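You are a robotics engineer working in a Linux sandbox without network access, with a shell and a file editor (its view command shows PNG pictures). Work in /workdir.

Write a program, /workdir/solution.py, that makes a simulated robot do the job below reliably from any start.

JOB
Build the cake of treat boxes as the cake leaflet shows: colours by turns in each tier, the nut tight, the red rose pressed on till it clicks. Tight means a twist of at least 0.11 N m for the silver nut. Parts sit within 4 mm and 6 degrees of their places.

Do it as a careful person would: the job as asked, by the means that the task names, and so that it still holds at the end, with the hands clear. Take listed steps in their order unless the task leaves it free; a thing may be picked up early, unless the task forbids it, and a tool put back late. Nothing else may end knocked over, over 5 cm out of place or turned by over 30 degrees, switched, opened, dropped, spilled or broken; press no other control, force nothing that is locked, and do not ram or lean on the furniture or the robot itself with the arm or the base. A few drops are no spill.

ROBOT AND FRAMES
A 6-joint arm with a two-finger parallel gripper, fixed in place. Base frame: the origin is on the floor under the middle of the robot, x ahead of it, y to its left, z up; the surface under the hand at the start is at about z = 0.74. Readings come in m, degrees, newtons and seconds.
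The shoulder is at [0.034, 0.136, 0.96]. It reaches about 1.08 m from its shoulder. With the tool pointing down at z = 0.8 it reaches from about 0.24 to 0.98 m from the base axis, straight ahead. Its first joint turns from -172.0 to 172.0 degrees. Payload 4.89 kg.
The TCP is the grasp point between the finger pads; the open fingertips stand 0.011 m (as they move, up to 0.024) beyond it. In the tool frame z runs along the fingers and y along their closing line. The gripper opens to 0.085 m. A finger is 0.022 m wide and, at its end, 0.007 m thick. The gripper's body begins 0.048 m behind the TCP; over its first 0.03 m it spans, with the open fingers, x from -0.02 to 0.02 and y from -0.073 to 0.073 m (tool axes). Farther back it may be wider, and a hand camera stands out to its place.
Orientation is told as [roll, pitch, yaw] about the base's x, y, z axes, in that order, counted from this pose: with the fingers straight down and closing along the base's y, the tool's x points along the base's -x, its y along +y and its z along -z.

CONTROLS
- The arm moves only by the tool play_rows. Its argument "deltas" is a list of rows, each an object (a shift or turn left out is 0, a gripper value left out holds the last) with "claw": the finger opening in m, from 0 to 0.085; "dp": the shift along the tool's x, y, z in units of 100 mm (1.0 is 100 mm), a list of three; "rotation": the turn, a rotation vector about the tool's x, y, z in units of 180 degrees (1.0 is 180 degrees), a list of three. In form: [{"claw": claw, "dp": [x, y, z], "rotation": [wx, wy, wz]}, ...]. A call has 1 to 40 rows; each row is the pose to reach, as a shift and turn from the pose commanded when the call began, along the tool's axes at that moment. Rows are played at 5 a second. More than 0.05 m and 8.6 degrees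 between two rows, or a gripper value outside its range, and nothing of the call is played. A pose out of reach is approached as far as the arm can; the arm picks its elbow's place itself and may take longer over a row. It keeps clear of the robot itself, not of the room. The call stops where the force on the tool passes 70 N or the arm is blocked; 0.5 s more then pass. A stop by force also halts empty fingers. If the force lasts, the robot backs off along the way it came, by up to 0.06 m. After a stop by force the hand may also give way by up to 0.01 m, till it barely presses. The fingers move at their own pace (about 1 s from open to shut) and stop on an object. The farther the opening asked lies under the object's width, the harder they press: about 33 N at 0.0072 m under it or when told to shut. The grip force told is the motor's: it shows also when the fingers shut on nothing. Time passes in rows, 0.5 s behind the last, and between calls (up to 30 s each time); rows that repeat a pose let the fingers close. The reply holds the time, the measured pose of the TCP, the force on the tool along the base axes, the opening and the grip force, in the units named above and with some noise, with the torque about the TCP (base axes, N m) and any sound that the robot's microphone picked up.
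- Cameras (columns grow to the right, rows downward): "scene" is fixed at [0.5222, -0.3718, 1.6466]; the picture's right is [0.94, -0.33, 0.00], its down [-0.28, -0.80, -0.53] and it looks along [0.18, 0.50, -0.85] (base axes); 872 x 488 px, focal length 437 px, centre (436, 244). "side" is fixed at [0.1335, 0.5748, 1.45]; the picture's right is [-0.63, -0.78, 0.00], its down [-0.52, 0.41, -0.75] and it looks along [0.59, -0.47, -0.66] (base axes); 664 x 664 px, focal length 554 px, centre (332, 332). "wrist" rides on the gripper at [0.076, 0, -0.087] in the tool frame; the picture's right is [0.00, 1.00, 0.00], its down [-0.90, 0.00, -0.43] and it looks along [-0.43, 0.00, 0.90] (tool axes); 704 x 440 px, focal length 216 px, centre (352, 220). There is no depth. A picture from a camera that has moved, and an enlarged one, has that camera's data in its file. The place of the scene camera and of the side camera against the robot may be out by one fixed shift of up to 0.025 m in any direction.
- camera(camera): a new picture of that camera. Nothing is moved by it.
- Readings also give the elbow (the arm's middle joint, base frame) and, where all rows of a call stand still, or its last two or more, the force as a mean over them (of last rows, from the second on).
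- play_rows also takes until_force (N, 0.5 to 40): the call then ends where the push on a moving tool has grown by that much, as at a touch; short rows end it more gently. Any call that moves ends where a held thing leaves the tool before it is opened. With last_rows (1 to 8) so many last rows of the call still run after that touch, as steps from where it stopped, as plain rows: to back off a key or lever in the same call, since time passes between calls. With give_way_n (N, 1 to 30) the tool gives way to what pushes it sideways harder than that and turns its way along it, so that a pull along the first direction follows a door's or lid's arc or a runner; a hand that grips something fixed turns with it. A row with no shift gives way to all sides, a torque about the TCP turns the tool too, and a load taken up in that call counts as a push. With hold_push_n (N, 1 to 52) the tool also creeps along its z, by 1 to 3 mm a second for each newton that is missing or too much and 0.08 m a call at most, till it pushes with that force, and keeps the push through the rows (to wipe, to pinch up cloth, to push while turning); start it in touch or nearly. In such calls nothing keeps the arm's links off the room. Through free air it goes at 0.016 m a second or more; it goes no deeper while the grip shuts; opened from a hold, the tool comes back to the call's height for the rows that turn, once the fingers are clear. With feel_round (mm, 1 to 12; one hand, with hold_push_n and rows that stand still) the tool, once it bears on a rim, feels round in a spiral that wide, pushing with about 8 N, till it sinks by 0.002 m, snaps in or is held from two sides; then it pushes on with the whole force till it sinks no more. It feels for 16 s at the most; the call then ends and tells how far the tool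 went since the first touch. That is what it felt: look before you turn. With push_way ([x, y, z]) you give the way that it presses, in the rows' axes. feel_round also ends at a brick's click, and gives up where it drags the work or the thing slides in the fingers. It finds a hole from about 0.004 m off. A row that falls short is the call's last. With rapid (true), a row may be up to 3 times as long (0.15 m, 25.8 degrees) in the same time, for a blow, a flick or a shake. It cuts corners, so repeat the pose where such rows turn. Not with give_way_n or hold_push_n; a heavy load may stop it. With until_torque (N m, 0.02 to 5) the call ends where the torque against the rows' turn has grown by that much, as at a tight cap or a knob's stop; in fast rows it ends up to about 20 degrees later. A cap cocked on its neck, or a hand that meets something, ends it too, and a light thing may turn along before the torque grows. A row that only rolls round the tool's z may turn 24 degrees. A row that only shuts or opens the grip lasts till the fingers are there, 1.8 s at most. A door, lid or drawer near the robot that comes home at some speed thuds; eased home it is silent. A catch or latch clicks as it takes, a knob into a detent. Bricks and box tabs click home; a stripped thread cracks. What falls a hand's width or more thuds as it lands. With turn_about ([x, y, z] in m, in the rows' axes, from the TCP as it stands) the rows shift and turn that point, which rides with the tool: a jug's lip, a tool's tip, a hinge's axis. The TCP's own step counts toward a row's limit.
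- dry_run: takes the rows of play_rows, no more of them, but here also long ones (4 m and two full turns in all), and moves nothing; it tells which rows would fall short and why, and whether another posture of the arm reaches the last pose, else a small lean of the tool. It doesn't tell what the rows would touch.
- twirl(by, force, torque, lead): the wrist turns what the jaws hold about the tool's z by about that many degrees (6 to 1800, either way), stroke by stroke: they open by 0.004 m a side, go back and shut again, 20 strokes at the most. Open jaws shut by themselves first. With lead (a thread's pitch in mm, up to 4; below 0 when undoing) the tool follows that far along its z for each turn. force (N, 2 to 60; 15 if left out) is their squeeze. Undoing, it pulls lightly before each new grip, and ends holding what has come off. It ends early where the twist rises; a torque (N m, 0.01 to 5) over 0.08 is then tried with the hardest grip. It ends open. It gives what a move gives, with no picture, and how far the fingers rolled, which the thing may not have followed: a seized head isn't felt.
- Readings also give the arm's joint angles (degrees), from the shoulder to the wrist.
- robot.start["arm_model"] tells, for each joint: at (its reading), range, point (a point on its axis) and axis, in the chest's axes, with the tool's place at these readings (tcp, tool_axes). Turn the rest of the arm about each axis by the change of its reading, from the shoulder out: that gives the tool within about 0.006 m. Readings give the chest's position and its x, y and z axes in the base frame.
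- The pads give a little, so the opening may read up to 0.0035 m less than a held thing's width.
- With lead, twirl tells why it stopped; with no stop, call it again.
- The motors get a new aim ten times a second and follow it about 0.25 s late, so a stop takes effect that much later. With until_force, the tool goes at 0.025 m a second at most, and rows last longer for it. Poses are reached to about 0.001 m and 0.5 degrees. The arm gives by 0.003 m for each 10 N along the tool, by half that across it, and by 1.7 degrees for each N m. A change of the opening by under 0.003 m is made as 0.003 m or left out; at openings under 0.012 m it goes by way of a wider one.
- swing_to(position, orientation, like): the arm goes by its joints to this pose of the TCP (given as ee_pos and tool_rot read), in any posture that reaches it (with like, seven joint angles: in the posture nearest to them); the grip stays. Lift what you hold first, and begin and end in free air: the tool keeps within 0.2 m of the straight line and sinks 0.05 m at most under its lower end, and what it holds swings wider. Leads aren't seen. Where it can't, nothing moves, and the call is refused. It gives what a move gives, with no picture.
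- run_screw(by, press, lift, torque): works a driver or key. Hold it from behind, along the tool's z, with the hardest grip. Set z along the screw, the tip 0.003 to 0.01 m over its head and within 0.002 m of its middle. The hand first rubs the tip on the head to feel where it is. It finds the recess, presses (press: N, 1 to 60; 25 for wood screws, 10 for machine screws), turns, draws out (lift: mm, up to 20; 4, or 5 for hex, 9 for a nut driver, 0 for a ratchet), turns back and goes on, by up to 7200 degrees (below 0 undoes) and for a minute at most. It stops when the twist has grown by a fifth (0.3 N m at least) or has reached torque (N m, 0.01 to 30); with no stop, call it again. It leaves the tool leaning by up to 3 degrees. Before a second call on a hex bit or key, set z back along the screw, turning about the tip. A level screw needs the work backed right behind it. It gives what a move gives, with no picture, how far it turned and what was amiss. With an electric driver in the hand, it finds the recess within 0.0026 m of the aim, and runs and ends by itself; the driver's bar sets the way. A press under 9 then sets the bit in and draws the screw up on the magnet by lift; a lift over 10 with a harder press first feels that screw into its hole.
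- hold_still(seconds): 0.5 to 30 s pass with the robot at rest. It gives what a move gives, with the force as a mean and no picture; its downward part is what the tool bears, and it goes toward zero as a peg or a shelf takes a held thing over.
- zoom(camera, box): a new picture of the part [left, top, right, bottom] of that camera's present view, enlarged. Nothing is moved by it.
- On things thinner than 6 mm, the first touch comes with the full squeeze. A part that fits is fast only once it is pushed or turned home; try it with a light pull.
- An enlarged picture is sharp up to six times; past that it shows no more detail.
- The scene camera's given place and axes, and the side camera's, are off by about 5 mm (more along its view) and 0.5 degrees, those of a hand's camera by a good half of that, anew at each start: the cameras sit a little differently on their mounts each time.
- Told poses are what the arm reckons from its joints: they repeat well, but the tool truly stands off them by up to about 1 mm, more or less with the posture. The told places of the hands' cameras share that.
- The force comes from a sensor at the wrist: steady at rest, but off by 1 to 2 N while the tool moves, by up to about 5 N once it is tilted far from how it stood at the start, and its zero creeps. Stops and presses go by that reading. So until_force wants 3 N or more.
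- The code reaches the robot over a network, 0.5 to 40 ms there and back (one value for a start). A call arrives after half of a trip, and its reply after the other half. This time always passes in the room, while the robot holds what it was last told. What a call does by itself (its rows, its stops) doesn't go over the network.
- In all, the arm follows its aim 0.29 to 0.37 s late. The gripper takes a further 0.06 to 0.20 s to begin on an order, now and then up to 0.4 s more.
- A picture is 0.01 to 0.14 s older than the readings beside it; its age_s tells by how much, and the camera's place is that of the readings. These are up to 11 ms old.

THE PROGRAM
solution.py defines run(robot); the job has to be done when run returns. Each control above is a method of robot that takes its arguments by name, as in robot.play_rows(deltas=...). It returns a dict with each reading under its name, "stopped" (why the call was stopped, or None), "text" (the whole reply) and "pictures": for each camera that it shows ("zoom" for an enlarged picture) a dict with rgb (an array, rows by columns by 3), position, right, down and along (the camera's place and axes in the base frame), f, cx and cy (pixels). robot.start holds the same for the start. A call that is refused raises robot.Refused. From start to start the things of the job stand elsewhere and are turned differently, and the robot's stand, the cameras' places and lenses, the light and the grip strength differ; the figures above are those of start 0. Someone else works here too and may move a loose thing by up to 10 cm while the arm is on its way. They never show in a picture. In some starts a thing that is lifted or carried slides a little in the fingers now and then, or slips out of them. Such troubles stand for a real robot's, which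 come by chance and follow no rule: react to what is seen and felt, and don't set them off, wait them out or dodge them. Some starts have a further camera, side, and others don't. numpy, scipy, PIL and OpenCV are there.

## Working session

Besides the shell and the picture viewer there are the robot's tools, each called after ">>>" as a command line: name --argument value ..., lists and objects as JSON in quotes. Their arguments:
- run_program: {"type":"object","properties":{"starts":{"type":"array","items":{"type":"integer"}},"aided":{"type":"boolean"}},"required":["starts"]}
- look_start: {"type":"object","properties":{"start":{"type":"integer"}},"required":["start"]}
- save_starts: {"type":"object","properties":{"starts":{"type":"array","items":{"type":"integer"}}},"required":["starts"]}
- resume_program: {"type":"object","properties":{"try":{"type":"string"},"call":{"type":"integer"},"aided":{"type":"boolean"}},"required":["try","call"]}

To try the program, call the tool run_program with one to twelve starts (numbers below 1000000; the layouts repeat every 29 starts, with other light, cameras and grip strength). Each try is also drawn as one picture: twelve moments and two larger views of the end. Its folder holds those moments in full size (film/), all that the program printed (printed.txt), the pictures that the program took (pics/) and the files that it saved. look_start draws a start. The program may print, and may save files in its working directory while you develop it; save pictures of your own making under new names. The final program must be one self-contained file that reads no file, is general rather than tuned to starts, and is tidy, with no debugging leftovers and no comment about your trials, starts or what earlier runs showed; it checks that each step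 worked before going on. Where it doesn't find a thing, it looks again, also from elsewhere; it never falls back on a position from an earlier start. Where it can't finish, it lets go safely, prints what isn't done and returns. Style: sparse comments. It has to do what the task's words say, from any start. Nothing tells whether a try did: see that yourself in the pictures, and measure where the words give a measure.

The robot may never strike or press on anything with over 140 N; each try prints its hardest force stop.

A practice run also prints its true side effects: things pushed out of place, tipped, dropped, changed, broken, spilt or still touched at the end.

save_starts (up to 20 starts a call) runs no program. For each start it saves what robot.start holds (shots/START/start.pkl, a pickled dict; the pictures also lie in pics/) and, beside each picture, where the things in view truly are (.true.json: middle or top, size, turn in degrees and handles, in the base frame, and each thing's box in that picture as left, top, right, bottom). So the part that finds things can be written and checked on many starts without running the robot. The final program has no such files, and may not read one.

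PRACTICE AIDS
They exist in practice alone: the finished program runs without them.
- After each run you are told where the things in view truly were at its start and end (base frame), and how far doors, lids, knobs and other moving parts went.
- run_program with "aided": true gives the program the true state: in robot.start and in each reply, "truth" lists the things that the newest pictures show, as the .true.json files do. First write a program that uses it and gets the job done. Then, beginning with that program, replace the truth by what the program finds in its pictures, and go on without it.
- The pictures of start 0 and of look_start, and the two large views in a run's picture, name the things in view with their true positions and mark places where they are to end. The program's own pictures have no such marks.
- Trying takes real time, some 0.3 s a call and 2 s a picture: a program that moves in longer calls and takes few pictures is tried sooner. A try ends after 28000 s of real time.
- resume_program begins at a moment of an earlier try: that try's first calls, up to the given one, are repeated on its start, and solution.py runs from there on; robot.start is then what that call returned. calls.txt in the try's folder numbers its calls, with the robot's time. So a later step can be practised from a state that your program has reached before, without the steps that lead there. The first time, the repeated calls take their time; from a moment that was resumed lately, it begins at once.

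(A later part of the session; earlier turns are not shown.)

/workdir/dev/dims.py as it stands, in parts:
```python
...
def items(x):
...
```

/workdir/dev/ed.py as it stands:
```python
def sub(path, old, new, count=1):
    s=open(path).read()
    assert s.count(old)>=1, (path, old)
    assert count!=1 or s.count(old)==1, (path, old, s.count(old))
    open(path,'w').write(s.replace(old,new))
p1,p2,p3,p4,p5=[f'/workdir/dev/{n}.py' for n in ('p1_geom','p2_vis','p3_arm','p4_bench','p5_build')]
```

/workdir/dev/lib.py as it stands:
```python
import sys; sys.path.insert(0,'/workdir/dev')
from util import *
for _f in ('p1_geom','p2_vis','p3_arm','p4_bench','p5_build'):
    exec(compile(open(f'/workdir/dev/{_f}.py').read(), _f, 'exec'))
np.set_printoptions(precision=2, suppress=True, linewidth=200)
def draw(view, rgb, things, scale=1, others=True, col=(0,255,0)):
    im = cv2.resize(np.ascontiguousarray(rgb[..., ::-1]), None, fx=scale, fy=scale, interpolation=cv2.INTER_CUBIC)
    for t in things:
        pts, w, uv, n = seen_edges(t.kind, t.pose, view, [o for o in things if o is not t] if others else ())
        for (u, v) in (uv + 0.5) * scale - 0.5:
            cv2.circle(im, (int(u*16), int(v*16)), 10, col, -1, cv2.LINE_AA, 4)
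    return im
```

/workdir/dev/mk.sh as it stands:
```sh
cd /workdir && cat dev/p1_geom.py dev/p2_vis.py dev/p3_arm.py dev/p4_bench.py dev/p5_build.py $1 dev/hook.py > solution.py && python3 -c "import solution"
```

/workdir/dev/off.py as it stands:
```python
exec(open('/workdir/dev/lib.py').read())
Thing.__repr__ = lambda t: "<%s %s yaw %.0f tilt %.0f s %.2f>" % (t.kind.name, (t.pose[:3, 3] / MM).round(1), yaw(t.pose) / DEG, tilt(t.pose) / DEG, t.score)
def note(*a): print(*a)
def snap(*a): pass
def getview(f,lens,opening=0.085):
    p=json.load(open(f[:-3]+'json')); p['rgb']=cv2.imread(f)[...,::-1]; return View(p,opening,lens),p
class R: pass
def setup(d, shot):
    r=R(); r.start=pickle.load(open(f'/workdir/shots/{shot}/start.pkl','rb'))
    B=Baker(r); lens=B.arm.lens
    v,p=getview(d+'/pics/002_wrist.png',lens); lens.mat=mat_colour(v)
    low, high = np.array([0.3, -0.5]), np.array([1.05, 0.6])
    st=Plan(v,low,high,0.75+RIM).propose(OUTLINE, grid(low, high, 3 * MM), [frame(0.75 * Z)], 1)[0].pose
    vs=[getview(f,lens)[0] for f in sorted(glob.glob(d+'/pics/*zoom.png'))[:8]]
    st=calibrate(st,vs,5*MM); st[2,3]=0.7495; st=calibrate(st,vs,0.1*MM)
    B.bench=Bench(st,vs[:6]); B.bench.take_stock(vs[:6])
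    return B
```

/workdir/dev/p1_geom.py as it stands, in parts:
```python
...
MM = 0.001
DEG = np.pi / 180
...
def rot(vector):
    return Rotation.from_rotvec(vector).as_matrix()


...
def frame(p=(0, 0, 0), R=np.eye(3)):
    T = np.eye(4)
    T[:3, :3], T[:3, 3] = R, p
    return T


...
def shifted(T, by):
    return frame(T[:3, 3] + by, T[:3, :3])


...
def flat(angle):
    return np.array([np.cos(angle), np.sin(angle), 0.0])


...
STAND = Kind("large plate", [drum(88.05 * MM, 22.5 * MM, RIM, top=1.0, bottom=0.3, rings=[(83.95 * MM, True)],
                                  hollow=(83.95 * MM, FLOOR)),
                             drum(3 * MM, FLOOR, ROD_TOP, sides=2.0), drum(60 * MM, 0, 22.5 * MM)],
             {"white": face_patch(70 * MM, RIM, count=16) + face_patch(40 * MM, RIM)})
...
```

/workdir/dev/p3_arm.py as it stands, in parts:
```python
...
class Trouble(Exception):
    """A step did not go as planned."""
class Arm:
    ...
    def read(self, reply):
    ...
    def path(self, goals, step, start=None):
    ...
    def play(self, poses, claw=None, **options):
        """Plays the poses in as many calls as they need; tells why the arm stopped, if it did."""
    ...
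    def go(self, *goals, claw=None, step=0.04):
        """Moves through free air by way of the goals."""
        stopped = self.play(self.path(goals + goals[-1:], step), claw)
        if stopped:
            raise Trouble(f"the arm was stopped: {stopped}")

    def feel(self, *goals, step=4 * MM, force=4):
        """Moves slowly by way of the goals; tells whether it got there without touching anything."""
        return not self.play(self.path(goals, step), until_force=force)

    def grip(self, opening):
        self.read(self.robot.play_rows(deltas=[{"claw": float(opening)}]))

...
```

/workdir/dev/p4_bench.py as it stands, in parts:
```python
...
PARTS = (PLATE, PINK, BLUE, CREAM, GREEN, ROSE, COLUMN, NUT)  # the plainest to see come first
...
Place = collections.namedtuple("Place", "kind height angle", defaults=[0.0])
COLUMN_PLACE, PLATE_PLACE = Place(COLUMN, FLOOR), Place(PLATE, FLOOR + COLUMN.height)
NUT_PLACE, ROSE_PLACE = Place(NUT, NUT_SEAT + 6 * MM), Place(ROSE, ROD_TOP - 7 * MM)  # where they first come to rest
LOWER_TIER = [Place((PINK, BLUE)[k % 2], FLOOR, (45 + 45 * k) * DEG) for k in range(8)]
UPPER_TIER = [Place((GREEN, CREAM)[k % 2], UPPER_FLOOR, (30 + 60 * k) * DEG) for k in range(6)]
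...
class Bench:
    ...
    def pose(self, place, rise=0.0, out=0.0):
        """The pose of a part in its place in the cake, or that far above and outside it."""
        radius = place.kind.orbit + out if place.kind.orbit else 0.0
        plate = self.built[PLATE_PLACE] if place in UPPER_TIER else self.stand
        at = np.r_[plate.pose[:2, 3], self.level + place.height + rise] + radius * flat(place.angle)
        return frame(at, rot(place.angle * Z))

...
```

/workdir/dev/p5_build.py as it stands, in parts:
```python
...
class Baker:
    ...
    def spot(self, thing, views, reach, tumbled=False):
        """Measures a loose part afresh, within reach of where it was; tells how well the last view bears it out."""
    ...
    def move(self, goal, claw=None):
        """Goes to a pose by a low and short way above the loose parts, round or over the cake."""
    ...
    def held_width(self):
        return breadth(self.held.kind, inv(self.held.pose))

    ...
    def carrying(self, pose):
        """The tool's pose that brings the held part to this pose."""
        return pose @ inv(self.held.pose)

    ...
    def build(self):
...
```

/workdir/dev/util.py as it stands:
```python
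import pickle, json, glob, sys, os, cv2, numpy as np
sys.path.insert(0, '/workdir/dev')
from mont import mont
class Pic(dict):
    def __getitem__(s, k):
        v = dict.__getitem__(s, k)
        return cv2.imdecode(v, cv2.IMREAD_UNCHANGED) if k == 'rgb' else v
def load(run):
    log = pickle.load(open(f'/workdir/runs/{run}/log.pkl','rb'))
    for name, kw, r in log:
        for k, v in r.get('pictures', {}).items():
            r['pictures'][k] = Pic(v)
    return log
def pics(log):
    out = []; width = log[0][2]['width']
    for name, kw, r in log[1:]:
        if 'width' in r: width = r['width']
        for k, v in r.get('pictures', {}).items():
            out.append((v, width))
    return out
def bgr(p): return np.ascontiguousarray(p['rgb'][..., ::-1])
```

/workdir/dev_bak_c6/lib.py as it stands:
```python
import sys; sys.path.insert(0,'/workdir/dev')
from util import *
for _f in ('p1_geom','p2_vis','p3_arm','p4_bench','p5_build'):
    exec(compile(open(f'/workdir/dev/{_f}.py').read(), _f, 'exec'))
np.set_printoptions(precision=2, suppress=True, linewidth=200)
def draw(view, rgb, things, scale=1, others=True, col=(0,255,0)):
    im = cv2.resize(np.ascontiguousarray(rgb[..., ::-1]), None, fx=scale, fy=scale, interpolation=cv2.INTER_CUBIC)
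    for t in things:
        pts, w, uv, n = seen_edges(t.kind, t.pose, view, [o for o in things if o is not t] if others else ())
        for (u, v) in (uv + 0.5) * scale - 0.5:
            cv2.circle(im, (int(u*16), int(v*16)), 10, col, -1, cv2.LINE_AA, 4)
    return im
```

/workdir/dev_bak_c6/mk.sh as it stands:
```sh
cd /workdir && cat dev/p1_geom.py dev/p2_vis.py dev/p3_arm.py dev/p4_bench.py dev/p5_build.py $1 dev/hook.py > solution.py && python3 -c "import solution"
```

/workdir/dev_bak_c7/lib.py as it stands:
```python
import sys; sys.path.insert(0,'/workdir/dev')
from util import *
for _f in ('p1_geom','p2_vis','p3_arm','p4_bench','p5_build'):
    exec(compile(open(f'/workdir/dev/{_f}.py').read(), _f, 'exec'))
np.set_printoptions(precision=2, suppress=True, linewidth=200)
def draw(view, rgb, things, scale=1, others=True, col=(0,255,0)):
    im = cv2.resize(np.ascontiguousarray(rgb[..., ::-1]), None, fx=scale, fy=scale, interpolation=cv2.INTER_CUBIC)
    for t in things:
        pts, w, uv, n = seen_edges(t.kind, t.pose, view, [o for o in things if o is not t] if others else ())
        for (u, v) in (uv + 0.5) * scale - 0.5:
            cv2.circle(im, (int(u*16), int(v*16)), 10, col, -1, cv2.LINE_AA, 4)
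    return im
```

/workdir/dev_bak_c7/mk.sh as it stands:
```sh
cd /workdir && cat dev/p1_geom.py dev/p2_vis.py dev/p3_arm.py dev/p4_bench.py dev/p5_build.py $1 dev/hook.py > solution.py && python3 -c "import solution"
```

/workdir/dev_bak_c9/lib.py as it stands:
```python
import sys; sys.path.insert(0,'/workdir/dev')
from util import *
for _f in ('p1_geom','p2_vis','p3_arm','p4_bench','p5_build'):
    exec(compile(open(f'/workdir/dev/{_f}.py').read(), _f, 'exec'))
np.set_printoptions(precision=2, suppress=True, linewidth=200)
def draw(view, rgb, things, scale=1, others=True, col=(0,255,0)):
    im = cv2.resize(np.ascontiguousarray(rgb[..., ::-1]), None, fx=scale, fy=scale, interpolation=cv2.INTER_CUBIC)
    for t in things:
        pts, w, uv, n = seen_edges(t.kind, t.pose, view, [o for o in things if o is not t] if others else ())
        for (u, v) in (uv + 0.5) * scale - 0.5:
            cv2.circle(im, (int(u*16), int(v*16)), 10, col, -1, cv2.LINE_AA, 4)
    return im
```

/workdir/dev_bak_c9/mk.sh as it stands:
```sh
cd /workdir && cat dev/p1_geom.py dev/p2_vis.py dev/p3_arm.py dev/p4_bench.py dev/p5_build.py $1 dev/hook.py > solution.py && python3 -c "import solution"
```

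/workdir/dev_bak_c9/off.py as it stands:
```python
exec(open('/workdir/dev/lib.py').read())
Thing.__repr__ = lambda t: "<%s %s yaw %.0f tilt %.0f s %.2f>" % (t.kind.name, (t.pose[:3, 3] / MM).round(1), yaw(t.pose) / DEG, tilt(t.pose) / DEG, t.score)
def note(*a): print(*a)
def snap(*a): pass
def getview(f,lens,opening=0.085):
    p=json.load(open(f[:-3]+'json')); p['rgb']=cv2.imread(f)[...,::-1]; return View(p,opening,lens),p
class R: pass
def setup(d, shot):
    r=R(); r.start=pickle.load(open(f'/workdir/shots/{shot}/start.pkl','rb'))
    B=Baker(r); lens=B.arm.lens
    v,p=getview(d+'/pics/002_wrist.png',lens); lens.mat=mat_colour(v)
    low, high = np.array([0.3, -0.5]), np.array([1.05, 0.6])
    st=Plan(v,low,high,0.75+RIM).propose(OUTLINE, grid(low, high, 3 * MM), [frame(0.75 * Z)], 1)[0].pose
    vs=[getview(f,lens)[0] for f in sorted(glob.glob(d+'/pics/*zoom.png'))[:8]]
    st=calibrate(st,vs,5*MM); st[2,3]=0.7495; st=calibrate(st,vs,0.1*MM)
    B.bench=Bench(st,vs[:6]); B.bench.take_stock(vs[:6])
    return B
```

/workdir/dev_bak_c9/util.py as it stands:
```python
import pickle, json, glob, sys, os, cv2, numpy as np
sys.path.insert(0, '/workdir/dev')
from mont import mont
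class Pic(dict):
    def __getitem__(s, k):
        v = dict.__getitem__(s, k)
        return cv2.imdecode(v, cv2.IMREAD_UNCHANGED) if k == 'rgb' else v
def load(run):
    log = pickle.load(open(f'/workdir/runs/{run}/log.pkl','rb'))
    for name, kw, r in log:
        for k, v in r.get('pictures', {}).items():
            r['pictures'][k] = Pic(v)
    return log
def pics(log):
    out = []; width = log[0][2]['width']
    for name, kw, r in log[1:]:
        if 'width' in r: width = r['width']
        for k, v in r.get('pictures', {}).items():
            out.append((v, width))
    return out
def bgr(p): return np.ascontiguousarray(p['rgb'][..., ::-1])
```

```bash
cd /workdir && for s in 8 14; do echo == $s; grep -v "collar" runs/052_start$s/out.txt | sed 's/silver //; s/red //; s/\] \[<.*//' | cut -c1-130 | awk '!/spot False 0.[89]|spot False 1/' | grep -v "mount\|seen\|leaflet\|inspect" | head -60; done
```

```text
== 8
[22 34s] survey [746.64  30.5  750.74] [ 0.54 -0.37] [0.89 0.43] [0.86 1.02] missing [] odd [] doubtful [<column [ 854.6 -270.6  7
[26 76s] spot False 0.48 [<nut [588.6  55.  750.7] yaw -106 tilt 0 s 0.72>]
[28 80s] gripped False 0.0238 [ 1.1  0.5 -2.3] lean 45
[30 82s] set aside <nut [587.6  63.5 762.9] yaw 30 tilt 90 s 1.00>
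[38 102s] spot False 0.77 [<nut [593.6  72.8 762.6] yaw -136 tilt 90 s 0.77>]
[40 107s] spot True 0.82 [<nut [593.3  72.7 762.4] yaw -45 tilt 90 s 0.82>]
[42 113s] spot False 0.79 [<nut [593.6  72.5 761.3] yaw -137 tilt 91 s 0.79>]
[44 118s] gripped False 0.0228 [ 0.2 -0.3 -0.4] lean 14
[46 120s] set aside <nut [587.6  83.5 752.6] yaw 60 tilt 15 s 1.00>
[51 131s] FLIPPED [<nut [588.7  86.  765. ] yaw -118 tilt 165 s 1.00>]
[63 152s] SEEN [<nut [586.6  82.  747.5] yaw -0 tilt 3 s 0.70>
[67 191s] spot True 0.75 [<nut [586.4  82.  747.5] yaw 90 tilt 1 s 0.80>, <silver nut [589.6  84.8 765.6] yaw -51 tilt 65 s 0.35>]
[69 197s] spot False 0.62 [<nut [586.4  82.4 748.6] yaw 170 tilt 1 s 0.71>]
Trying again: the fingers met something at the nut.
[77 213s] stand [-0.05 -0.02] 0.61
[89 232s] stock missing [] odd [<small cream box [ 581.7 -322.3  757.8] yaw 100 tilt 5 s 0.93>, <nut [586.2  82.5 748. ] yaw 0 til
[93 271s] spot True 0.79 [<nut [586.3  82.3 747. ] yaw -0 tilt 2 s 0.81>, <silver nut [583.8  70.6 767.8] yaw 169 tilt 96 s 0.39>]
[95 278s] spot False 0.73 [<nut [586.1  82.2 748.7] yaw -107 tilt 2 s 0.73>]
[97 282s] gripped False 0.0238 [ 0.7 -1.4 -1.9] lean 44
[99 285s] set aside <nut [587.6 103.5 763.4] yaw -0 tilt 90 s 1.00>
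[110 310s] spot True 0.85 [<nut [582.9 104.6 757.8] yaw -30 tilt 93 s 0.85>]
[112 316s] spot False 0.74 [<nut [583.7 105.4 762.2] yaw 59 tilt 90 s 0.74>]
[114 321s] gripped False 0.0221 [ 1.1 -0.7  0.2] lean 21
[116 323s] set aside <nut [587.6 103.5 752.9] yaw 60 tilt 17 s 1.00>
[129 352s] gripped True 0.0231 [0.4 0.2 0.8] lean 1
[131 354s] FETCHED <nut [587.9 101.  768.3] yaw -154 tilt 1 s 1.00>
[131 354s] set aside <nut [587.6 103.5 750.7] yaw -120 tilt 0 s 1.00>
[141 372s] spot True 0.86 [<rose [548.4 -53.5 745.6] yaw -2 tilt 3 s 0.86>, <red rose [568.6 -75.2 772.5] yaw 135 tilt 177 s 0.43>
[145 385s] gripped False 0.0304 [ 1.3 -0.6 -2.8] lean 58
[147 387s] set aside <rose [567.6 -36.5 765. ] yaw -90 tilt 90 s 1.00>
[157 413s] spot True 0.77 [<rose [568.4 -65.7 764.8] yaw 89 tilt 90 s 0.82>]
[161 425s] gripped False 0.03 [-0.8 -1.7  1.4] lean 30
[163 427s] set aside <rose [567.6 -56.5 750.9] yaw -90 tilt 1 s 1.00>
[168 439s] FLIPPED [<rose [567.2 -56.2 780.1] yaw 91 tilt 179 s 1.00>]
[180 459s] SEEN [<rose [566.3 -53.5 779. ] yaw 15 tilt 175 s 0.74>
[184 498s] spot True 0.91 [<rose [566.1 -54.2 778.6] yaw -144 tilt 180 s 0.91>]
[186 504s] spot False 0.67 [<rose [565.7 -53.8 779.3] yaw -121 tilt 172 s 0.77>]
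[188 509s] gripped False 0.0304 [ 0.4  0.5 -2.9] lean 67
[190 511s] set aside <rose [567.6 -36.5 764.9] yaw 150 tilt 90 s 1.00>
[201 536s] spot True 0.81 [<rose [566.  -37.7 762.9] yaw 178 tilt 87 s 0.81>]
[205 548s] gripped False 0.03 [ 0.7  0.5 -0.6] lean 27
[207 550s] set aside <rose [567.6   3.5 750.9] yaw 120 tilt 1 s 1.00>
[219 575s] gripped True 0.0307 [ 0.3 -0.3  0.8] lean 1
[221 577s] FETCHED <rose [567.2   3.  772.5] yaw 134 tilt 2 s 1.00>
[221 577s] set aside <rose [567.6   3.5 750.7] yaw 120 tilt 0 s 1.00>
[227 585s] end, cpu 212
== 14
[22 35s] survey [796.2   80.04 749.36] [ 0.59 -0.32] [0.94 0.48] [0.89 1.02] missing [] odd [<rose [580.9 108.9 757.4] yaw -176 ti
[27 78s] spot False 0.63 [<nut [644.9  81.7 752. ] yaw 3 tilt 14 s 0.70>]
[28 80s] SETUP FAILED the fingers met something at the nut
[28 80s] FLIPPED [<nut [644.9  81.7 752. ] yaw -102 tilt 14 s 0.63>]
[40 100s] SEEN [<nut [643.1  80.5 748.2] yaw 2 tilt 3 s 0.81>
[46 141s] gripped True 0.0238 [0.3 0.2 0.2] lean 0
[48 143s] FETCHED <nut [642.8  80.8 769.5] yaw -0 tilt 0 s 1.00>
[48 143s] set aside <nut [637.2  73.  749.4] yaw 0 tilt 0 s 1.00>
[58 158s] spot True 0.93 [<rose [579.8 107.  750.4] yaw -179 tilt 86 s 0.93>]
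[61 167s] SETUP FAILED the fingers met something at the rose
[61 167s] FLIPPED [<rose [579.4 106.3 753.3] yaw -177 tilt 86 s 0.93>]
[73 186s] SEEN [<rose [580.2 106.  752.8] yaw 178 tilt 88 s 0.77>
[77 225s] spot True 0.90 [<rose [580.1 106.  751.6] yaw -86 tilt 88 s 0.90>]
[81 237s] gripped False 0.03 [-0.8 -0.8 -0.6] lean 43
[83 239s] set aside <rose [617.2 133.  749.4] yaw 180 tilt 0 s 1.00>
[95 261s] gripped True 0.0304 [ 0.   0.4 -0.2] lean 2
[97 263s] FETCHED <rose [616.9 132.6 770.9] yaw -99 tilt 2 s 1.00>
[97 263s] set aside <rose [617.2 133.  749.4] yaw -90 tilt 0 s 1.00>
[103 271s] end, cpu 139
```

```bash
cd /workdir && cat dev/t_137.py; python3 dev/t_137.py 052_start8 68 71 | cut -c1-250;  python3 dev/t_137.py 052_start14 26 28 | cut -c1-250; python3 dev/t_137.py 052_start14 59 61 | cut -c1-250; grep -n "^\[6[579] " runs/052_start8/out.txt | cut -c1-200
```

```text
exec(open('/workdir/dev/lib.py').read())
log=load(sys.argv[1])
for i in range(int(sys.argv[2]),int(sys.argv[3])):
    n,kw,r=log[i]
    if 'ee_pos' in r:
        print(i,n,{k:(len(v) if k=='deltas' else v) for k,v in kw.items()},np.array(r['ee_pos'])*1000,r['tool_rot'],r['contact_force'],r['width'],r.get('stopped'),r.get('heard'))
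    else: print(i,n)
68 play_rows {'deltas': 17} [578.5  48.6 785.2] [1.5, 60.0, -99.7] [-1.5, -3.8, 1.6] 0.0356 None None
69 zoom
70 play_rows {'deltas': 8, 'until_force': 4} [579.1  49.9 785. ] [1.0, 59.6, -100.3] [-1.7, -3.7, 0.0] 0.0356 stopped in row 3: the force on the tool changed by as much as was asked; the commanded pose now lies on the row's line, as far along as the 
26 play_rows {'deltas': 5} [644.7  50.4 791.1] [0.2, 45.0, -86.8] [-2.0, 1.9, 1.4] 0.0353 None None
27 zoom
59 play_rows {'deltas': 24} [612.5 109.  783.5] [-0.3, 58.1, 2.9] [-2.2, 3.3, 4.8] 0.0429 None None
60 zoom
23:[65 186s] spot False 0.91 [<silver nut [585.7  82.1 750.7] yaw -0 tilt 0 s 0.91>]
24:[65 186s] collar 0.62 0.15
25:[67 191s] spot True 0.75 [<silver nut [586.4  82.  747.5] yaw 90 tilt 1 s 0.80>, <silver nut [589.6  84.8 765.6] yaw -51 tilt 65 s 0.35>]
26:[67 191s] collar 0.54 0.23
27:[69 197s] spot False 0.62 [<silver nut [586.4  82.4 748.6] yaw 170 tilt 1 s 0.71>]
28:[69 197s] collar 0.42 0.40
```

```bash
cd /workdir && cat > dev/t_spur.py <<'EOF'
exec(open('/workdir/dev/lib.py').read())
import os
tot=collections.Counter(); 
for d in sorted(glob.glob('/workdir/runs/0[3-5]*_start*')):
    if not os.path.exists(d+'/log.pkl'): continue
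    log=pickle.load(open(d+'/log.pkl','rb')); prev=None
    for i,(n,kw,r) in enumerate(log):
        if 'contact_force' not in r: continue
        if kw.get('until_force'):
            lean=np.hypot(*r['tool_rot'][:2]); tot[(kw['until_force'],int(lean//20)*20)]+=1
            if r.get('stopped') and 'asked' in r['stopped']:
                df=np.array(r['contact_force'])-prev['contact_force']
                if norm(df)<0.6*kw['until_force'] and kw['until_force']<=10:
                    print(d[-11:],i,kw['until_force'],r['stopped'][11:17],'of',len(kw['deltas']),'lean %.0f'%lean,df,'moved %.1f'%(norm(np.array(r['ee_pos'])-prev['ee_pos'])*1000),'of %.1f'%(norm(kw['deltas'][-1]['dp'])*100),'w',r['width'])
        prev=r
print(sorted(tot.items()))
EOF
python3 dev/t_spur.py | tail -50
```

```text
045_start78 376 6 row 10 of 10 lean 0 [ 0.5  0.1 -0.2] moved 3.7 of 7.2 w 0.0231
045_start78 421 4 row 4: of 4 lean 75 [0.3 0.9 0.5] moved 9.8 of 15.4 w 0.0313
045_start78 443 6 row 9: of 9 lean 1 [0.  0.5 1. ] moved 3.9 of 7.0 w 0.0308
045_start89 21 3 row 13 of 16 lean 0 [0.5 0.  0.7] moved 5.9 of 11.0 w 0.0204
045_start89 37 6 row 9: of 9 lean 25 [ 0.8 -0.3  0.5] moved 3.3 of 7.1 w 0.0172
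045_start89 56 4 row 7: of 7 lean 0 [ 0.  -0.1  0.4] moved 10.3 of 10.1 w 0.0172
045_start89 228 6 row 9: of 9 lean 0 [-0.5  0.2  0.7] moved 3.4 of 6.6 w 0.0176
045_start89 374 6 row 9: of 9 lean 0 [-0.2 -0.2  1.1] moved 3.2 of 6.6 w 0.0237
045_start89 418 6 row 9: of 9 lean 1 [-2.1  0.7  2.4] moved 3.4 of 6.7 w 0.0304
047_start54 37 6 row 10 of 10 lean 25 [ 0.1 -3.1  0.5] moved 3.4 of 7.2 w 0.0177
047_start54 235 6 row 10 of 10 lean 0 [0.9 0.3 0.9] moved 4.3 of 7.3 w 0.0177
047_start54 364 6 row 10 of 10 lean 1 [-0.3 -0.7  0.3] moved 3.6 of 7.3 w 0.0231
047_start54 409 6 row 9: of 9 lean 1 [0.9 0.7 0. ] moved 3.3 of 7.2 w 0.0303
047_start79 21 3 row 13 of 16 lean 0 [ 0.2 -0.5  0.2] moved 6.4 of 11.1 w 0.0205
047_start79 37 6 row 10 of 10 lean 25 [-1.6  0.1  0.6] moved 4.1 of 7.8 w 0.0182
047_start79 203 6 row 9: of 9 lean 0 [0.1 0.3 0.6] moved 3.8 of 6.9 w 0.0175
049_start21 21 3 row 12 of 15 lean 0 [ 0.3 -0.3  0.9] moved 5.0 of 10.2 w 0.02
049_start21 227 4 row 6: of 6 lean 73 [ 0.4 -0.3  0.6] moved 4.1 of 5.4 w 0.03
/049_start3 21 3 row 14 of 16 lean 0 [0.1 0.7 0.8] moved 6.9 of 10.9 w 0.0204
/049_start3 385 4 row 6: of 6 lean 44 [0.1 0.4 0.3] moved 4.3 of 5.6 w 0.0173
/050_start3 21 3 row 14 of 16 lean 0 [0.  0.2 0.1] moved 6.6 of 10.6 w 0.0204
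/050_start3 92 4 row 6: of 6 lean 0 [ 0.2  0.5 -0.1] moved 5.2 of 5.2 w 0.0235
/050_start3 149 4 row 4: of 4 lean 75 [-0.4  0.2 -0.6] moved 9.9 of 15.2 w 0.0303
/050_start3 150 4 row 3: of 12 lean 75 [0.5 0.8 1.4] moved 0.6 of 11.1 w 0.0303
/050_start3 164 4 row 6: of 6 lean 2 [0.2 0.2 0.1] moved 4.4 of 5.1 w 0.0299
/050_start3 222 4 row 6: of 6 lean 75 [-0.1 -0.2  1.2] moved 2.6 of 5.6 w 0.0173
/050_start8 21 3 row 12 of 15 lean 0 [0.4 0.2 0.2] moved 5.3 of 10.3 w 0.0205
/050_start8 89 4 row 6: of 6 lean 31 [0.3 0.4 0.8] moved 5.9 of 5.5 w 0.0304
/050_start8 117 4 row 6: of 6 lean 0 [-0.2 -0.1  0.4] moved 4.8 of 5.2 w 0.0304
/050_start8 133 4 row 5: of 5 lean 62 [-0.6 -0.3  0.5] moved 2.2 of 5.0 w 0.03
/050_start8 147 4 row 5: of 5 lean 1 [0.1 0.1 0.1] moved 4.4 of 4.9 w 0.0304
/050_start8 205 4 row 6: of 6 lean 75 [1.1 0.2 0.1] moved 3.7 of 5.6 w 0.0175
051_start14 21 3 row 14 of 16 lean 0 [0.7 0.  0.3] moved 5.9 of 10.7 w 0.0205
051_start14 54 4 row 6: of 6 lean 1 [-0.3 -0.1 -0.2] moved 4.5 of 5.0 w 0.0238
051_start14 92 4 row 6: of 6 lean 46 [-0.7 -0.1 -0.4] moved 3.0 of 5.5 w 0.0307
051_start14 106 4 row 6: of 6 lean 2 [0.2 0.  0.5] moved 4.8 of 5.0 w 0.0307
/051_start8 21 3 row 12 of 15 lean 0 [-0.3  0.5 -0.5] moved 4.9 of 10.5 w 0.0205
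/051_start8 90 4 row 6: of 6 lean 1 [ 0.2 -0.2 -0.1] moved 4.7 of 5.5 w 0.0307
052_start14 21 3 row 13 of 15 lean 0 [1.2 0.  0.8] moved 6.1 of 10.5 w 0.0205
052_start14 28 4 row 5: of 8 lean 54 [-0.4 -0.2 -0.3] moved 7.2 of 20.7 w 0.0353
052_start14 87 4 row 6: of 6 lean 46 [ 0.2 -0.9  0.9] moved 3.4 of 5.2 w 0.03
052_start14 101 4 row 5: of 5 lean 0 [ 0.  -0.1  0.5] moved 2.3 of 5.0 w 0.0304
/052_start8 21 3 row 13 of 16 lean 0 [-0.7  0.4  0.1] moved 5.6 of 10.8 w 0.0205
/052_start8 49 4 row 6: of 6 lean 60 [ 0.2 -0.3 -0.4] moved 4.1 of 5.7 w 0.0228
/052_start8 70 4 row 3: of 8 lean 60 [-0.2  0.1 -1.6] moved 1.4 of 22.1 w 0.0356
/052_start8 150 4 row 6: of 6 lean 32 [-0.2  0.1  0.6] moved 4.5 of 5.1 w 0.0304
/052_start8 166 4 row 6: of 6 lean 60 [ 0.4 -0.2  0.6] moved 2.8 of 5.1 w 0.03
/052_start8 211 4 row 6: of 6 lean 60 [-0.3  0.5  0.5] moved 2.8 of 5.4 w 0.03
/052_start8 225 4 row 4: of 5 lean 1 [-0.1 -0.1  0.3] moved 2.1 of 4.9 w 0.0307
[((3, 0), 43), ((4, 0), 1805), ((4, 20), 89), ((4, 40), 45), ((4, 60), 37), ((6, 0), 100), ((6, 20), 35), ((8, 0), 100), ((8, 20), 35), ((10, 0), 745), ((10, 20), 84), ((10, 40), 16), ((10, 60), 5), ((20, 0), 33), ((28, 0), 3)]
```

```bash
cd /workdir && python3 - <<'EOF'
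exec(open('dev/ed.py').read())
sub(p3,'''        return not self.play(self.path(goals, step), until_force=force)
''','''        unsteady = 4 * (1 + self.pose[2, 2])  # the force reading wavers more when the tool leans
        return not self.play(self.path(goals, step), until_force=round(float(force + unsteady), 1))
''')
EOF
sh dev/mk.sh; sleep 420; cat /tmp/reg_c10.txt | grep -c . ; grep "MISS\|FALSE\|ODD\|EXC" /tmp/reg_c10.txt | cut -c1-250
```

```text
28
13 stand 0.85 0.91 min 0.61 cpu 90 NR [563.  48.] [631. -19.] MISS [('column', (0.563, 0.319, 0.749))] FALSE [<column [566. 319. 759.] y-3 t90 s0.70>]
```

>>> run_program --starts '[79,13,21,55]'

```text
start 79: the program ran to its end; ended at 896 s after 397 calls; force stops 0; side effects: none; picture: runs/053_start79/film.png
truly, at the start (base frame, m): cake column middle [0.463, 0.131, 0.771], turned -32.0 degrees; small cake plate middle [0.695, -0.246, 0.775], turned -174.0 degrees; large blue wedge box middle [0.746, 0.196, 0.777], turned -85.0 degrees; large pink wedge box middle [0.624, 0.191, 0.777], turned 171.0 degrees; large blue wedge box middle [0.52, 0.193, 0.777], turned -177.0 degrees; large pink wedge box middle [0.728, 0.284, 0.777], turned 176.0 degrees; large blue wedge box middle [0.624, 0.286, 0.777], turned -170.0 degrees; large pink wedge box middle [0.484, 0.314, 0.777], turned -60.0 degrees; large blue wedge box middle [0.783, 0.393, 0.777], turned -148.0 degrees; large pink wedge box middle [0.624, 0.377, 0.777], turned -177.0 degrees; small green wedge box middle [0.59, -0.134, 0.772], turned -173.0 degrees; small cream wedge box middle [0.531, -0.206, 0.772], turned -104.0 degrees; small green wedge box middle [0.59, -0.311, 0.772], turned -177.0 degrees; small cream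 wedge box middle [0.453, -0.092, 0.772], turned 171.0 degrees; small green wedge box middle [0.446, -0.205, 0.772], turned 105.0 degrees; small cream wedge box middle [0.454, -0.293, 0.772], turned 168.0 degrees
truly, at the end (base frame, m): cake column middle [0.647, 0.031, 0.797], turned -101.0 degrees; small cake plate middle [0.647, 0.03, 0.844], turned -149.0 degrees; large blue wedge box middle [0.647, 0.076, 0.803], turned 90.0 degrees; large pink wedge box middle [0.679, 0.063, 0.803], turned 45.0 degrees; large blue wedge box middle [0.601, 0.03, 0.803], turned 180.0 degrees; large pink wedge box middle [0.615, 0.063, 0.803], turned 135.0 degrees; large blue wedge box middle [0.647, -0.016, 0.803], turned -91.0 degrees; large pink wedge box middle [0.614, -0.002, 0.803], turned -135.0 degrees; large blue wedge box middle [0.693, 0.031, 0.803], turned 0.0 degrees; large pink wedge box middle [0.679, -0.001, 0.803], turned -45.0 degrees; small green wedge box middle [0.674, 0.046, 0.844], turned 29.0 degrees; small cream wedge box middle [0.621, 0.014, 0.844], turned -151.0 degrees; small green wedge box middle [0.648, -0.001, 0.844], turned -90.0 degrees; small cream wedge box middle [0.647, 0.061, 0.844], turned 89.0 degrees; small green wedge box middle [0.621, 0.045, 0.844], turned 150.0 degrees; small cream wedge box middle [0.674, 0.015, 0.844], turned -31.0 degrees

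start 13: the program ran to its end; ended at 968 s after 437 calls; force stops 0; side effects: none; picture: runs/053_start13/film.png
truly, at the start (base frame, m): cake column middle [0.563, 0.319, 0.749], turned 88.0 degrees; small cake plate middle [0.897, -0.244, 0.775], turned 111.0 degrees; large blue wedge box middle [0.878, 0.193, 0.777], turned -173.0 degrees; large pink wedge box middle [0.774, 0.191, 0.777], turned 171.0 degrees; large blue wedge box middle [0.609, 0.19, 0.777], turned -48.0 degrees; large pink wedge box middle [0.904, 0.285, 0.777], turned -1.0 degrees; large blue wedge box middle [0.774, 0.286, 0.777], turned -170.0 degrees; large pink wedge box middle [0.663, 0.309, 0.777], turned 35.0 degrees; large blue wedge box middle [0.878, 0.375, 0.777], turned 171.0 degrees; large pink wedge box middle [0.774, 0.377, 0.777], turned -177.0 degrees; small green wedge box middle [0.74, -0.134, 0.772], turned -173.0 degrees; small cream wedge box middle [0.74, -0.223, 0.772], turned 171.0 degrees; small green wedge box middle [0.74, -0.311, 0.772], turned -177.0 degrees; small cream wedge box middle [0.669, -0.166, 0.772], turned 2.0 degrees; small green wedge box middle [0.571, -0.221, 0.769], turned -147.0 degrees; small cream wedge box middle [0.677, -0.326, 0.772], turned 176.0 degrees
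truly, at the end (base frame, m): small cake plate middle [0.797, 0.03, 0.844], turned 121.0 degrees; large blue wedge box middle [0.797, 0.077, 0.803], turned 90.0 degrees; large pink wedge box middle [0.83, 0.063, 0.803], turned 45.0 degrees; large blue wedge box middle [0.751, 0.032, 0.803], turned -180.0 degrees; large pink wedge box middle [0.765, -0.001, 0.803], turned -135.0 degrees; large blue wedge box middle [0.797, -0.014, 0.803], turned -91.0 degrees; large pink wedge box middle [0.765, 0.063, 0.803], turned 135.0 degrees; large blue wedge box middle [0.843, 0.031, 0.803], turned 0.0 degrees; large pink wedge box middle [0.829, -0.002, 0.803], turned -46.0 degrees; small green wedge box middle [0.824, 0.046, 0.844], turned 30.0 degrees; small cream wedge box middle [0.77, 0.016, 0.844], turned -150.0 degrees; small green wedge box middle [0.77, 0.046, 0.844], turned 150.0 degrees; small cream wedge box middle [0.797, 0.061, 0.844], turned 89.0 degrees; small green wedge box middle [0.797, 0.0, 0.844], turned -91.0 degrees; small cream wedge box middle [0.824, 0.015, 0.844], turned -31.0 degrees; silver nut middle [0.797, 0.031, 0.875], turned -105.0 degrees

start 21: the program ran to its end; ended at 943 s after 401 calls; force stops 0; side effects: none; picture: runs/053_start21/film.png
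truly, at the start (base frame, m): cake column middle [0.463, 0.131, 0.771], turned -32.0 degrees; small cake plate middle [0.695, -0.246, 0.775], turned -174.0 degrees; large blue wedge box middle [0.746, 0.196, 0.777], turned -85.0 degrees; large pink wedge box middle [0.624, 0.191, 0.777], turned 171.0 degrees; large blue wedge box middle [0.52, 0.192, 0.777], turned -177.0 degrees; large pink wedge box middle [0.728, 0.283, 0.777], turned 176.0 degrees; large blue wedge box middle [0.624, 0.285, 0.777], turned -170.0 degrees; large pink wedge box middle [0.484, 0.314, 0.777], turned -61.0 degrees; large blue wedge box middle [0.783, 0.392, 0.777], turned -148.0 degrees; large pink wedge box middle [0.624, 0.376, 0.777], turned -177.0 degrees; small green wedge box middle [0.59, -0.135, 0.772], turned -173.0 degrees; small cream wedge box middle [0.531, -0.206, 0.772], turned -104.0 degrees; small green wedge box middle [0.59, -0.311, 0.772], turned -177.0 degrees; small cream wedge box middle [0.453, -0.093, 0.772], turned 171.0 degrees; small green wedge box middle [0.446, -0.205, 0.772], turned 105.0 degrees; small cream wedge box middle [0.454, -0.293, 0.772], turned 168.0 degrees
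truly, at the end (base frame, m): cake column middle [0.647, 0.03, 0.797], turned -105.0 degrees; small cake plate middle [0.647, 0.03, 0.844], turned -146.0 degrees; large blue wedge box middle [0.647, 0.076, 0.803], turned 90.0 degrees; large pink wedge box middle [0.679, 0.063, 0.803], turned 45.0 degrees; large blue wedge box middle [0.601, 0.03, 0.803], turned 180.0 degrees; large pink wedge box middle [0.615, -0.002, 0.803], turned -135.0 degrees; large blue wedge box middle [0.647, -0.015, 0.803], turned -91.0 degrees; large pink wedge box middle [0.615, 0.064, 0.803], turned 135.0 degrees; large blue wedge box middle [0.693, 0.031, 0.803], turned 0.0 degrees; large pink wedge box middle [0.679, -0.002, 0.803], turned -45.0 degrees; small green wedge box middle [0.673, 0.046, 0.844], turned 29.0 degrees; small cream wedge box middle [0.62, 0.014, 0.844], turned -150.0 degrees; small green wedge box middle [0.647, 0.0, 0.844], turned -91.0 degrees; small cream wedge box middle [0.646, 0.062, 0.844], turned 89.0 degrees; small green wedge box middle [0.619, 0.045, 0.844], turned 150.0 degrees; small cream wedge box middle [0.674, 0.015, 0.844], turned -31.0 degrees

start 55: the program ran to its end; ended at 875 s after 380 calls; force stops 0; side effects: none; picture: runs/053_start55/film.png
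truly, at the start (base frame, m): cake column middle [0.54, 0.179, 0.771], turned -101.0 degrees; small cake plate middle [0.806, -0.108, 0.775], turned -86.0 degrees; large blue wedge box middle [0.778, 0.243, 0.777], turned -173.0 degrees; large pink wedge box middle [0.674, 0.241, 0.777], turned 171.0 degrees; large blue wedge box middle [0.57, 0.243, 0.777], turned -177.0 degrees; large pink wedge box middle [0.778, 0.334, 0.777], turned 176.0 degrees; large blue wedge box middle [0.674, 0.336, 0.777], turned -170.0 degrees; large pink wedge box middle [0.513, 0.396, 0.777], turned 8.0 degrees; large blue wedge box middle [0.778, 0.425, 0.777], turned 171.0 degrees; large pink wedge box middle [0.674, 0.427, 0.777], turned -177.0 degrees; small green wedge box middle [0.678, -0.056, 0.772], turned 49.0 degrees; small cream wedge box middle [0.632, -0.182, 0.772], turned -116.0 degrees; small green wedge box middle [0.66, -0.283, 0.772], turned -52.0 degrees; small cream wedge box middle [0.534, -0.084, 0.772], turned 127.0 degrees; small green wedge box middle [0.555, -0.172, 0.772], turned -170.0 degrees; small cream wedge box middle [0.555, -0.26, 0.772], turned -173.0 degrees
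truly, at the end (base frame, m): cake column middle [0.697, 0.08, 0.797], turned -174.0 degrees; small cake plate middle [0.697, 0.08, 0.844], turned -69.0 degrees; large blue wedge box middle [0.698, 0.126, 0.803], turned 90.0 degrees; large pink wedge box middle [0.73, 0.112, 0.803], turned 45.0 degrees; large blue wedge box middle [0.651, 0.081, 0.803], turned 179.0 degrees; large pink wedge box middle [0.665, 0.113, 0.803], turned 135.0 degrees; large blue wedge box middle [0.696, 0.034, 0.803], turned -91.0 degrees; large pink wedge box middle [0.664, 0.047, 0.803], turned -135.0 degrees; large blue wedge box middle [0.742, 0.079, 0.803], turned 0.0 degrees; large pink wedge box middle [0.729, 0.047, 0.803], turned -46.0 degrees; small green wedge box middle [0.724, 0.095, 0.844], turned 30.0 degrees; small cream wedge box middle [0.671, 0.065, 0.844], turned -150.0 degrees; small green wedge box middle [0.696, 0.05, 0.844], turned -91.0 degrees; small cream wedge box middle [0.697, 0.11, 0.844], turned 90.0 degrees; small green wedge box middle [0.671, 0.095, 0.844], turned 150.0 degrees; small cream wedge box middle [0.723, 0.064, 0.844], turned -30.0 degrees
```

```bash
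cd /workdir && python3 dev/sum.py 053 170; grep -c . /tmp/reg_c10.txt; grep "MISS\|FALSE\|ODD\|EXC" /tmp/reg_c10.txt | cut -c1-250; grep -v collar runs/053_start21/out.txt | tail -42 | cut -c1-140 | head -24
```

```text
== 053_start13
[18 24s] mount [ 0.05 -0.2   0.51]
[22 34s] leaflet 0.92 [42.  0.  0.] -9.0
[26 73s] spot True 0.95 [<column [540.6 320.8 748.6] yaw 86 tilt 90 s 0.95>
[30 83s] gripped False 0.0176 [-0.7  0.9  1.6] lean 45
[32 85s] set aside <column [617.2 344.3 749.9] yaw -120 tilt 0 s 1.00>
[134 270s] gripped False 0.0168 [ 0.2 -0.3  0.8] lean 15
[136 272s] set aside <large pink box [877.2 244.3 749.9] yaw 0 tilt 0 s 1.00>
[153 303s] inspect [4.65 4.77 0.25] [ 5.2  -4.97 -2.74] 0.87
[156 308s] down 7.1 [ 1.   0.8 -0.4]
[161 314s] down 6.8 [ 0.1 -0.4 -0.1]
[317 586s] check 210 <small cream box [760.7  12.  821.8] yaw -150 tilt 0 s 0.85> misfit 2.1
[321 594s] spot True 0.84 [<small green box [ 572.4 -220.9  743.9] yaw -150 tilt 22 s 0.84>
[402 899s] nut <silver nut [796.4  31.5 867.7] yaw -0 tilt 0 s 0.87> [0.86 1.02]
The nut is tight at 0.19 N m.
[406 908s] spot True 0.97 [<red rose [574.6  48.5 752.3] yaw 176 tilt 86 s 0.97>
[410 920s] gripped False 0.0308 [0.3 0.9 1.6] lean 43
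[412 922s] set aside <red rose [617.2  44.3 750. ] yaw 90 tilt 0 s 1.00>
[434 962s] pressed 20 snap [-0.4  0.3 -1.1] [ 0.6 -0.1  0.7]
The cake is built.
[437 968s] end, cpu 130
rests [25.2, 67.5, 124.3, 136.3] twists 0.09 0.12 0.14 0.18 0.19 0.21
== 053_start21
[18 25s] mount [ 0.2  -0.11  0.56]
[22 35s] leaflet 1.00 [54.  0.  0.] 8.0
[98 219s] spot False 0.25 [<large blue box [529.2 141.1 750.4] yaw -90 tilt 0 s 0.25>
[100 223s] spot True 0.23 [<large blue box [546.7 150.6 804.6] yaw 164 tilt 157 s 0.23>
[326 643s] spot True 0.91 [<silver nut [434.6  11.1 747.7] yaw 180 tilt 50 s 0.91>
[330 653s] gripped False 0.0236 [-0.3  0.8 -0.6] lean 5
[332 655s] set aside <silver nut [467.6   3.4 750.4] yaw 120 tilt 0 s 1.00>
[382 906s] nut <silver nut [646.7  30.4 868.7] yaw 1 tilt 0 s 0.84> [0.84 1.02]
The nut is tight at 0.17 N m.
[398 937s] pressed 20 snap [ 0.  -0.2 -1.6] [-0.7  0.5 -0.5]
The cake is built.
[401 943s] end, cpu 111
rests [25.3, 67.8, 124.7, 136.1] twists 0.04 0.09 0.13 0.16 0.16 0.19
== 053_start55
[18 25s] mount [ 0.18 -0.18  0.61]
[22 35s] leaflet 1.00 [94.  0.  0.] 4.0
[159 316s] inspect [-0.18 -0.29  0.4 ] [ 0.14 -0.04 -3.84] 0.69
[166 327s] check 315 <large pink box [744.7  33.5 775.1] yaw -46 tilt 0 s 0.87> misfit 2.1
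[361 838s] nut <silver nut [696.2  81.7 867. ] yaw -0 tilt 0 s 0.88> [0.87 1.02]
The nut is tight at 0.22 N m.
[377 868s] pressed 20 snap [-0.7  0.  -1.3] [-0.6  0.   1.2]
The cake is built.
[380 875s] end, cpu 73
rests [25.0, 67.5, 123.6, 136.1] twists 0.12 0.14 0.19 0.22 0.24
== 053_start79
[18 24s] mount [ 0.14 -0.05  0.5 ]
[22 34s] leaflet 1.00 [54.  0.  0.] 8.0
[320 601s] spot True 0.86 [<silver nut [434.3  10.6 745.8] yaw -93 tilt 49 s 0.86>
[324 611s] gripped False 0.0238 [-0.1  0.2 -0.6] lean 4
[326 613s] set aside <silver nut [467.6   3.2 749.8] yaw 120 tilt 0 s 1.00>
[378 861s] nut <silver nut [646.7  30.3 868.2] yaw 2 tilt 0 s 0.79> [0.8  1.02]
The nut is tight at 0.18 N m.
[394 890s] pressed 20 snap [ 0.   0.6 -1.5] [-0.9  0.7 -0.2]
The cake is built.
[397 896s] end, cpu 104
rests [25.3, 68.2, 124.9, 137.0] twists 0.10 0.15 0.09 0.10 0.05 0.14 0.17 0.21
49
13 stand 0.85 0.91 min 0.61 cpu 90 NR [563.  48.] [631. -19.] MISS [('column', (0.563, 0.319, 0.749))] FALSE [<column [566. 319. 759.] y-3 t90 s0.70>]
[322 633s] check 270 <small green box [646.2  -8.4 821.2] yaw -90 tilt 0 s 0.88> misfit 1.0
[322 633s] check 330 <small cream box [680.5  11.3 821.5] yaw -31 tilt 0 s 0.94> misfit 1.4
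[324 638s] spot False 0.94 [<silver nut [434.4  11.  747.9] yaw 180 tilt 50 s 0.94>, <silver nut [422.3  32.9 762.4] yaw -0 tilt 80 s 0.45>]
[326 643s] spot True 0.91 [<silver nut [434.6  11.1 747.7] yaw 180 tilt 50 s 0.91>]
[328 649s] spot False 0.88 [<silver nut [434.5  11.  747.5] yaw 180 tilt 50 s 0.89>]
[330 653s] gripped False 0.0236 [-0.3  0.8 -0.6] lean 5
[332 655s] inspect [ 0.18 -0.4   0.17] [0.02 0.01 0.08] 0.92
[332 655s] set aside <silver nut [467.6   3.4 750.4] yaw 120 tilt 0 s 1.00>
[334 661s] inspect [-0.   -0.04  0.04] [-0.15 -0.09  0.15] 1.02
[340 671s] spot False 0.99 [<silver nut [466.5   2.9 750.4] yaw 1 tilt 0 s 0.99>]
[342 674s] spot False 0.97 [<silver nut [466.5   3.  750.3] yaw 1 tilt 0 s 0.98>]
[344 678s] gripped True 0.0232 [-0.1  0.3 -0.8] lean 0
[346 680s] inspect [-0.3   0.34 -0.22] [0.07 0.23 0.39] 0.97
[348 684s] inspect [ 0.07  0.03 -0.13] [0.01 0.01 0.41] 0.89
[349 684s] stand [0.32 0.01] 0.9
[353 692s] rests at 124.72984674794097 [-1.3  1.1 -0.9]
[359 706s] stand [ 0.07 -0.09] 0.75
[359 706s] check 0 <silver nut [646.6  30.4 874.8] yaw -1 tilt 0 s 0.84> misfit 0.4
[362 778s] twirl None [646.65  29.72 894.85]
[364 843s] twirl None [647.15  29.82 894.55]
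[366 880s] STOPPED twirl the twist at the wrist rose to the torque asked for [0.6478, 0.0293, 0.8959] 0.0352
[366 880s] twirl the twist at the wrist rose to the torque asked for [647.35  29.52 895.85]
[370 885s] twist 0.04 idle 0.00
[371 886s] twist 0.09 idle 0.00
```

```bash
cd /workdir && cat > dev/statelib.py <<'EOF'


import pickle as _pk, io as _io
_KINDS = {k.name: k for k in PARTS + (STAND,)}
class _P(_pk.Pickler):
    def persistent_id(s, o):
        if isinstance(o, Kind) and _KINDS.get(o.name) is o: return ("k", o.name)
        if isinstance(o, Place): return ("p", o.kind.name, o.height, o.angle)
class _U(_pk.Unpickler):
    def persistent_load(s, i): return _KINDS[i[1]] if i[0] == "k" else Place(_KINDS[i[1]], *i[2:])
    def find_class(s, m, n): return globals()[n] if n in ("Thing", "Kind", "Prism", "Bench", "Lens") else super().find_class(m, n)
EOF
cat > dev/mkstate.py <<'EOF'
exec(open('/workdir/dev/off.py').read()); exec(open('/workdir/dev/statelib.py').read())
def note(*a): pass
Arm.force=0
run_=sys.argv[1]; log=pickle.load(open(f'/workdir/runs/{run_}/log.pkl','rb'))
def unpack(r):
    r=dict(r)
    if 'pictures' in r: r['pictures']={k:{a:(cv2.imdecode(b,1) if a=='rgb' else b) for a,b in v.items()} for k,v in r['pictures'].items()}
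    return r
class Fake:
    Refused=ValueError
    def __init__(s): s.start=unpack(log[0][2]); s.i=0
    def __getattr__(s,name):
        def call(**kw):
            s.i+=1; assert log[s.i][0]==name,(s.i,name,log[s.i][0]); return unpack(log[s.i][2])
        return call
r=Fake(); B=Baker(r); _ins=Baker.insist
def insist(s,step,places=()):
    tag={PLATE_PLACE:'plate',UPPER_TIER[0]:'upper',NUT_PLACE:'nut',ROSE_PLACE:'rose',LOWER_TIER[0]:'lower',COLUMN_PLACE:'column'}.get(places[0]) if places else None
    if tag:
        _P(open(f'/workdir/states/{run_}_{tag}.pkl','wb')).dump((r.start,s.bench,{k:v for k,v in s.arm.__dict__.items() if k!='robot'})); print(run_,tag,r.i,flush=True)
    return _ins(s,step,places)
Baker.insist=insist; B.build()
EOF
cat > dev/droptest.py <<'EOF'


# ---- development only: goes on from a saved state and lets go of the part on its way
def _init(s, robot):
    import json
    cfg = json.load(open("/workdir/dev/drop.json")); s.cfg = cfg
    robot.start, s.bench, d = _U(open("/workdir/states/%s.pkl" % cfg["state"], "rb")).load()
    s.robot, s.held, s.arm = robot, None, Arm.__new__(Arm)
    s.arm.__dict__.update(d); s.arm.robot = robot
    s.nudges = itertools.cycle(((-0.04, 0.05), (0.02, -0.05), (-0.07, -0.03), (0, 0)))
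def _build(s):
    cfg, bench, arm = s.cfg, s.bench, s.arm
    tag = cfg["state"].split("_")[-1]
    places = {"nut": [NUT_PLACE], "rose": [ROSE_PLACE], "plate": [PLATE_PLACE], "column": [COLUMN_PLACE]}[tag]
    drops = list(cfg["drops"])
    def aim():
        if drops:
            r, a, z, lean = drops.pop(0)
            pose = frame(bench.stand.pose[:3, 3] + r * MM * flat(a * DEG) + z * MM * Z, rot(lean * DEG * flat(a * DEG + 1.0)) @ (arm.pose @ s.held.pose)[:3, :3])
            T = s.carrying(pose)
            s.move(shifted(T, max(0, arm.pose[2, 3] - T[2, 3]) * Z)); arm.go(T)
            arm.grip(s.held_width() + 0.012)
            note("DROPPED", r, a, z, lean)
            raise Trouble("dropped")
        return Baker.aim(s)
    s.aim = aim
    note("RESULT", s.insist(s.press_rose if tag == "rose" else functools.partial(s.fill, places), places))
Baker.__init__, Baker.build = _init, _build
EOF
mkdir -p states; export OMP_NUM_THREADS=1 OPENBLAS_NUM_THREADS=1; python3 dev/mkstate.py 053_start55 | tr '\n' ';'; python3 dev/mkstate.py 053_start13 | tr '\n' ';'
cat > dev/drop.sh <<'EOF'
cd /workdir; echo "{\"state\": \"$1\", \"drops\": $2}" > dev/drop.json; sh dev/mk.sh "dev/statelib.py dev/droptest.py"
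EOF
cat > dev/show.sh <<'EOF'
cd /workdir; d=$(ls -d runs/0* | tail -1); echo $d; sed -n '/DROPPED/,$p' $d/out.txt | sed 's/silver //g; s/red //g; s/\(spot[^>]*>\).*/\1/; s/doubtful.*//' | grep -v "collar\|inspect\|\] stand\|spot False 0.[89]\|spot False 1" | cut -c1-${1:-150} | head -${2:-40}
EOF
sh dev/drop.sh 053_start55_nut "[[75,200,130,0]]"
```

```text
053_start55 column 22;053_start55 lower 43;053_start55 plate 189;053_start55 upper 210;053_start55 nut 318;The nut is tight at 0.22 N m.;053_start55 rose 361;The cake is built.;053_start13 column 22;053_start13 lower 59;053_start13 plate 228;053_start13 upper 249;053_start13 nut 358;The nut is tight at 0.19 N m.;053_start13 rose 402;The cake is built.;
```

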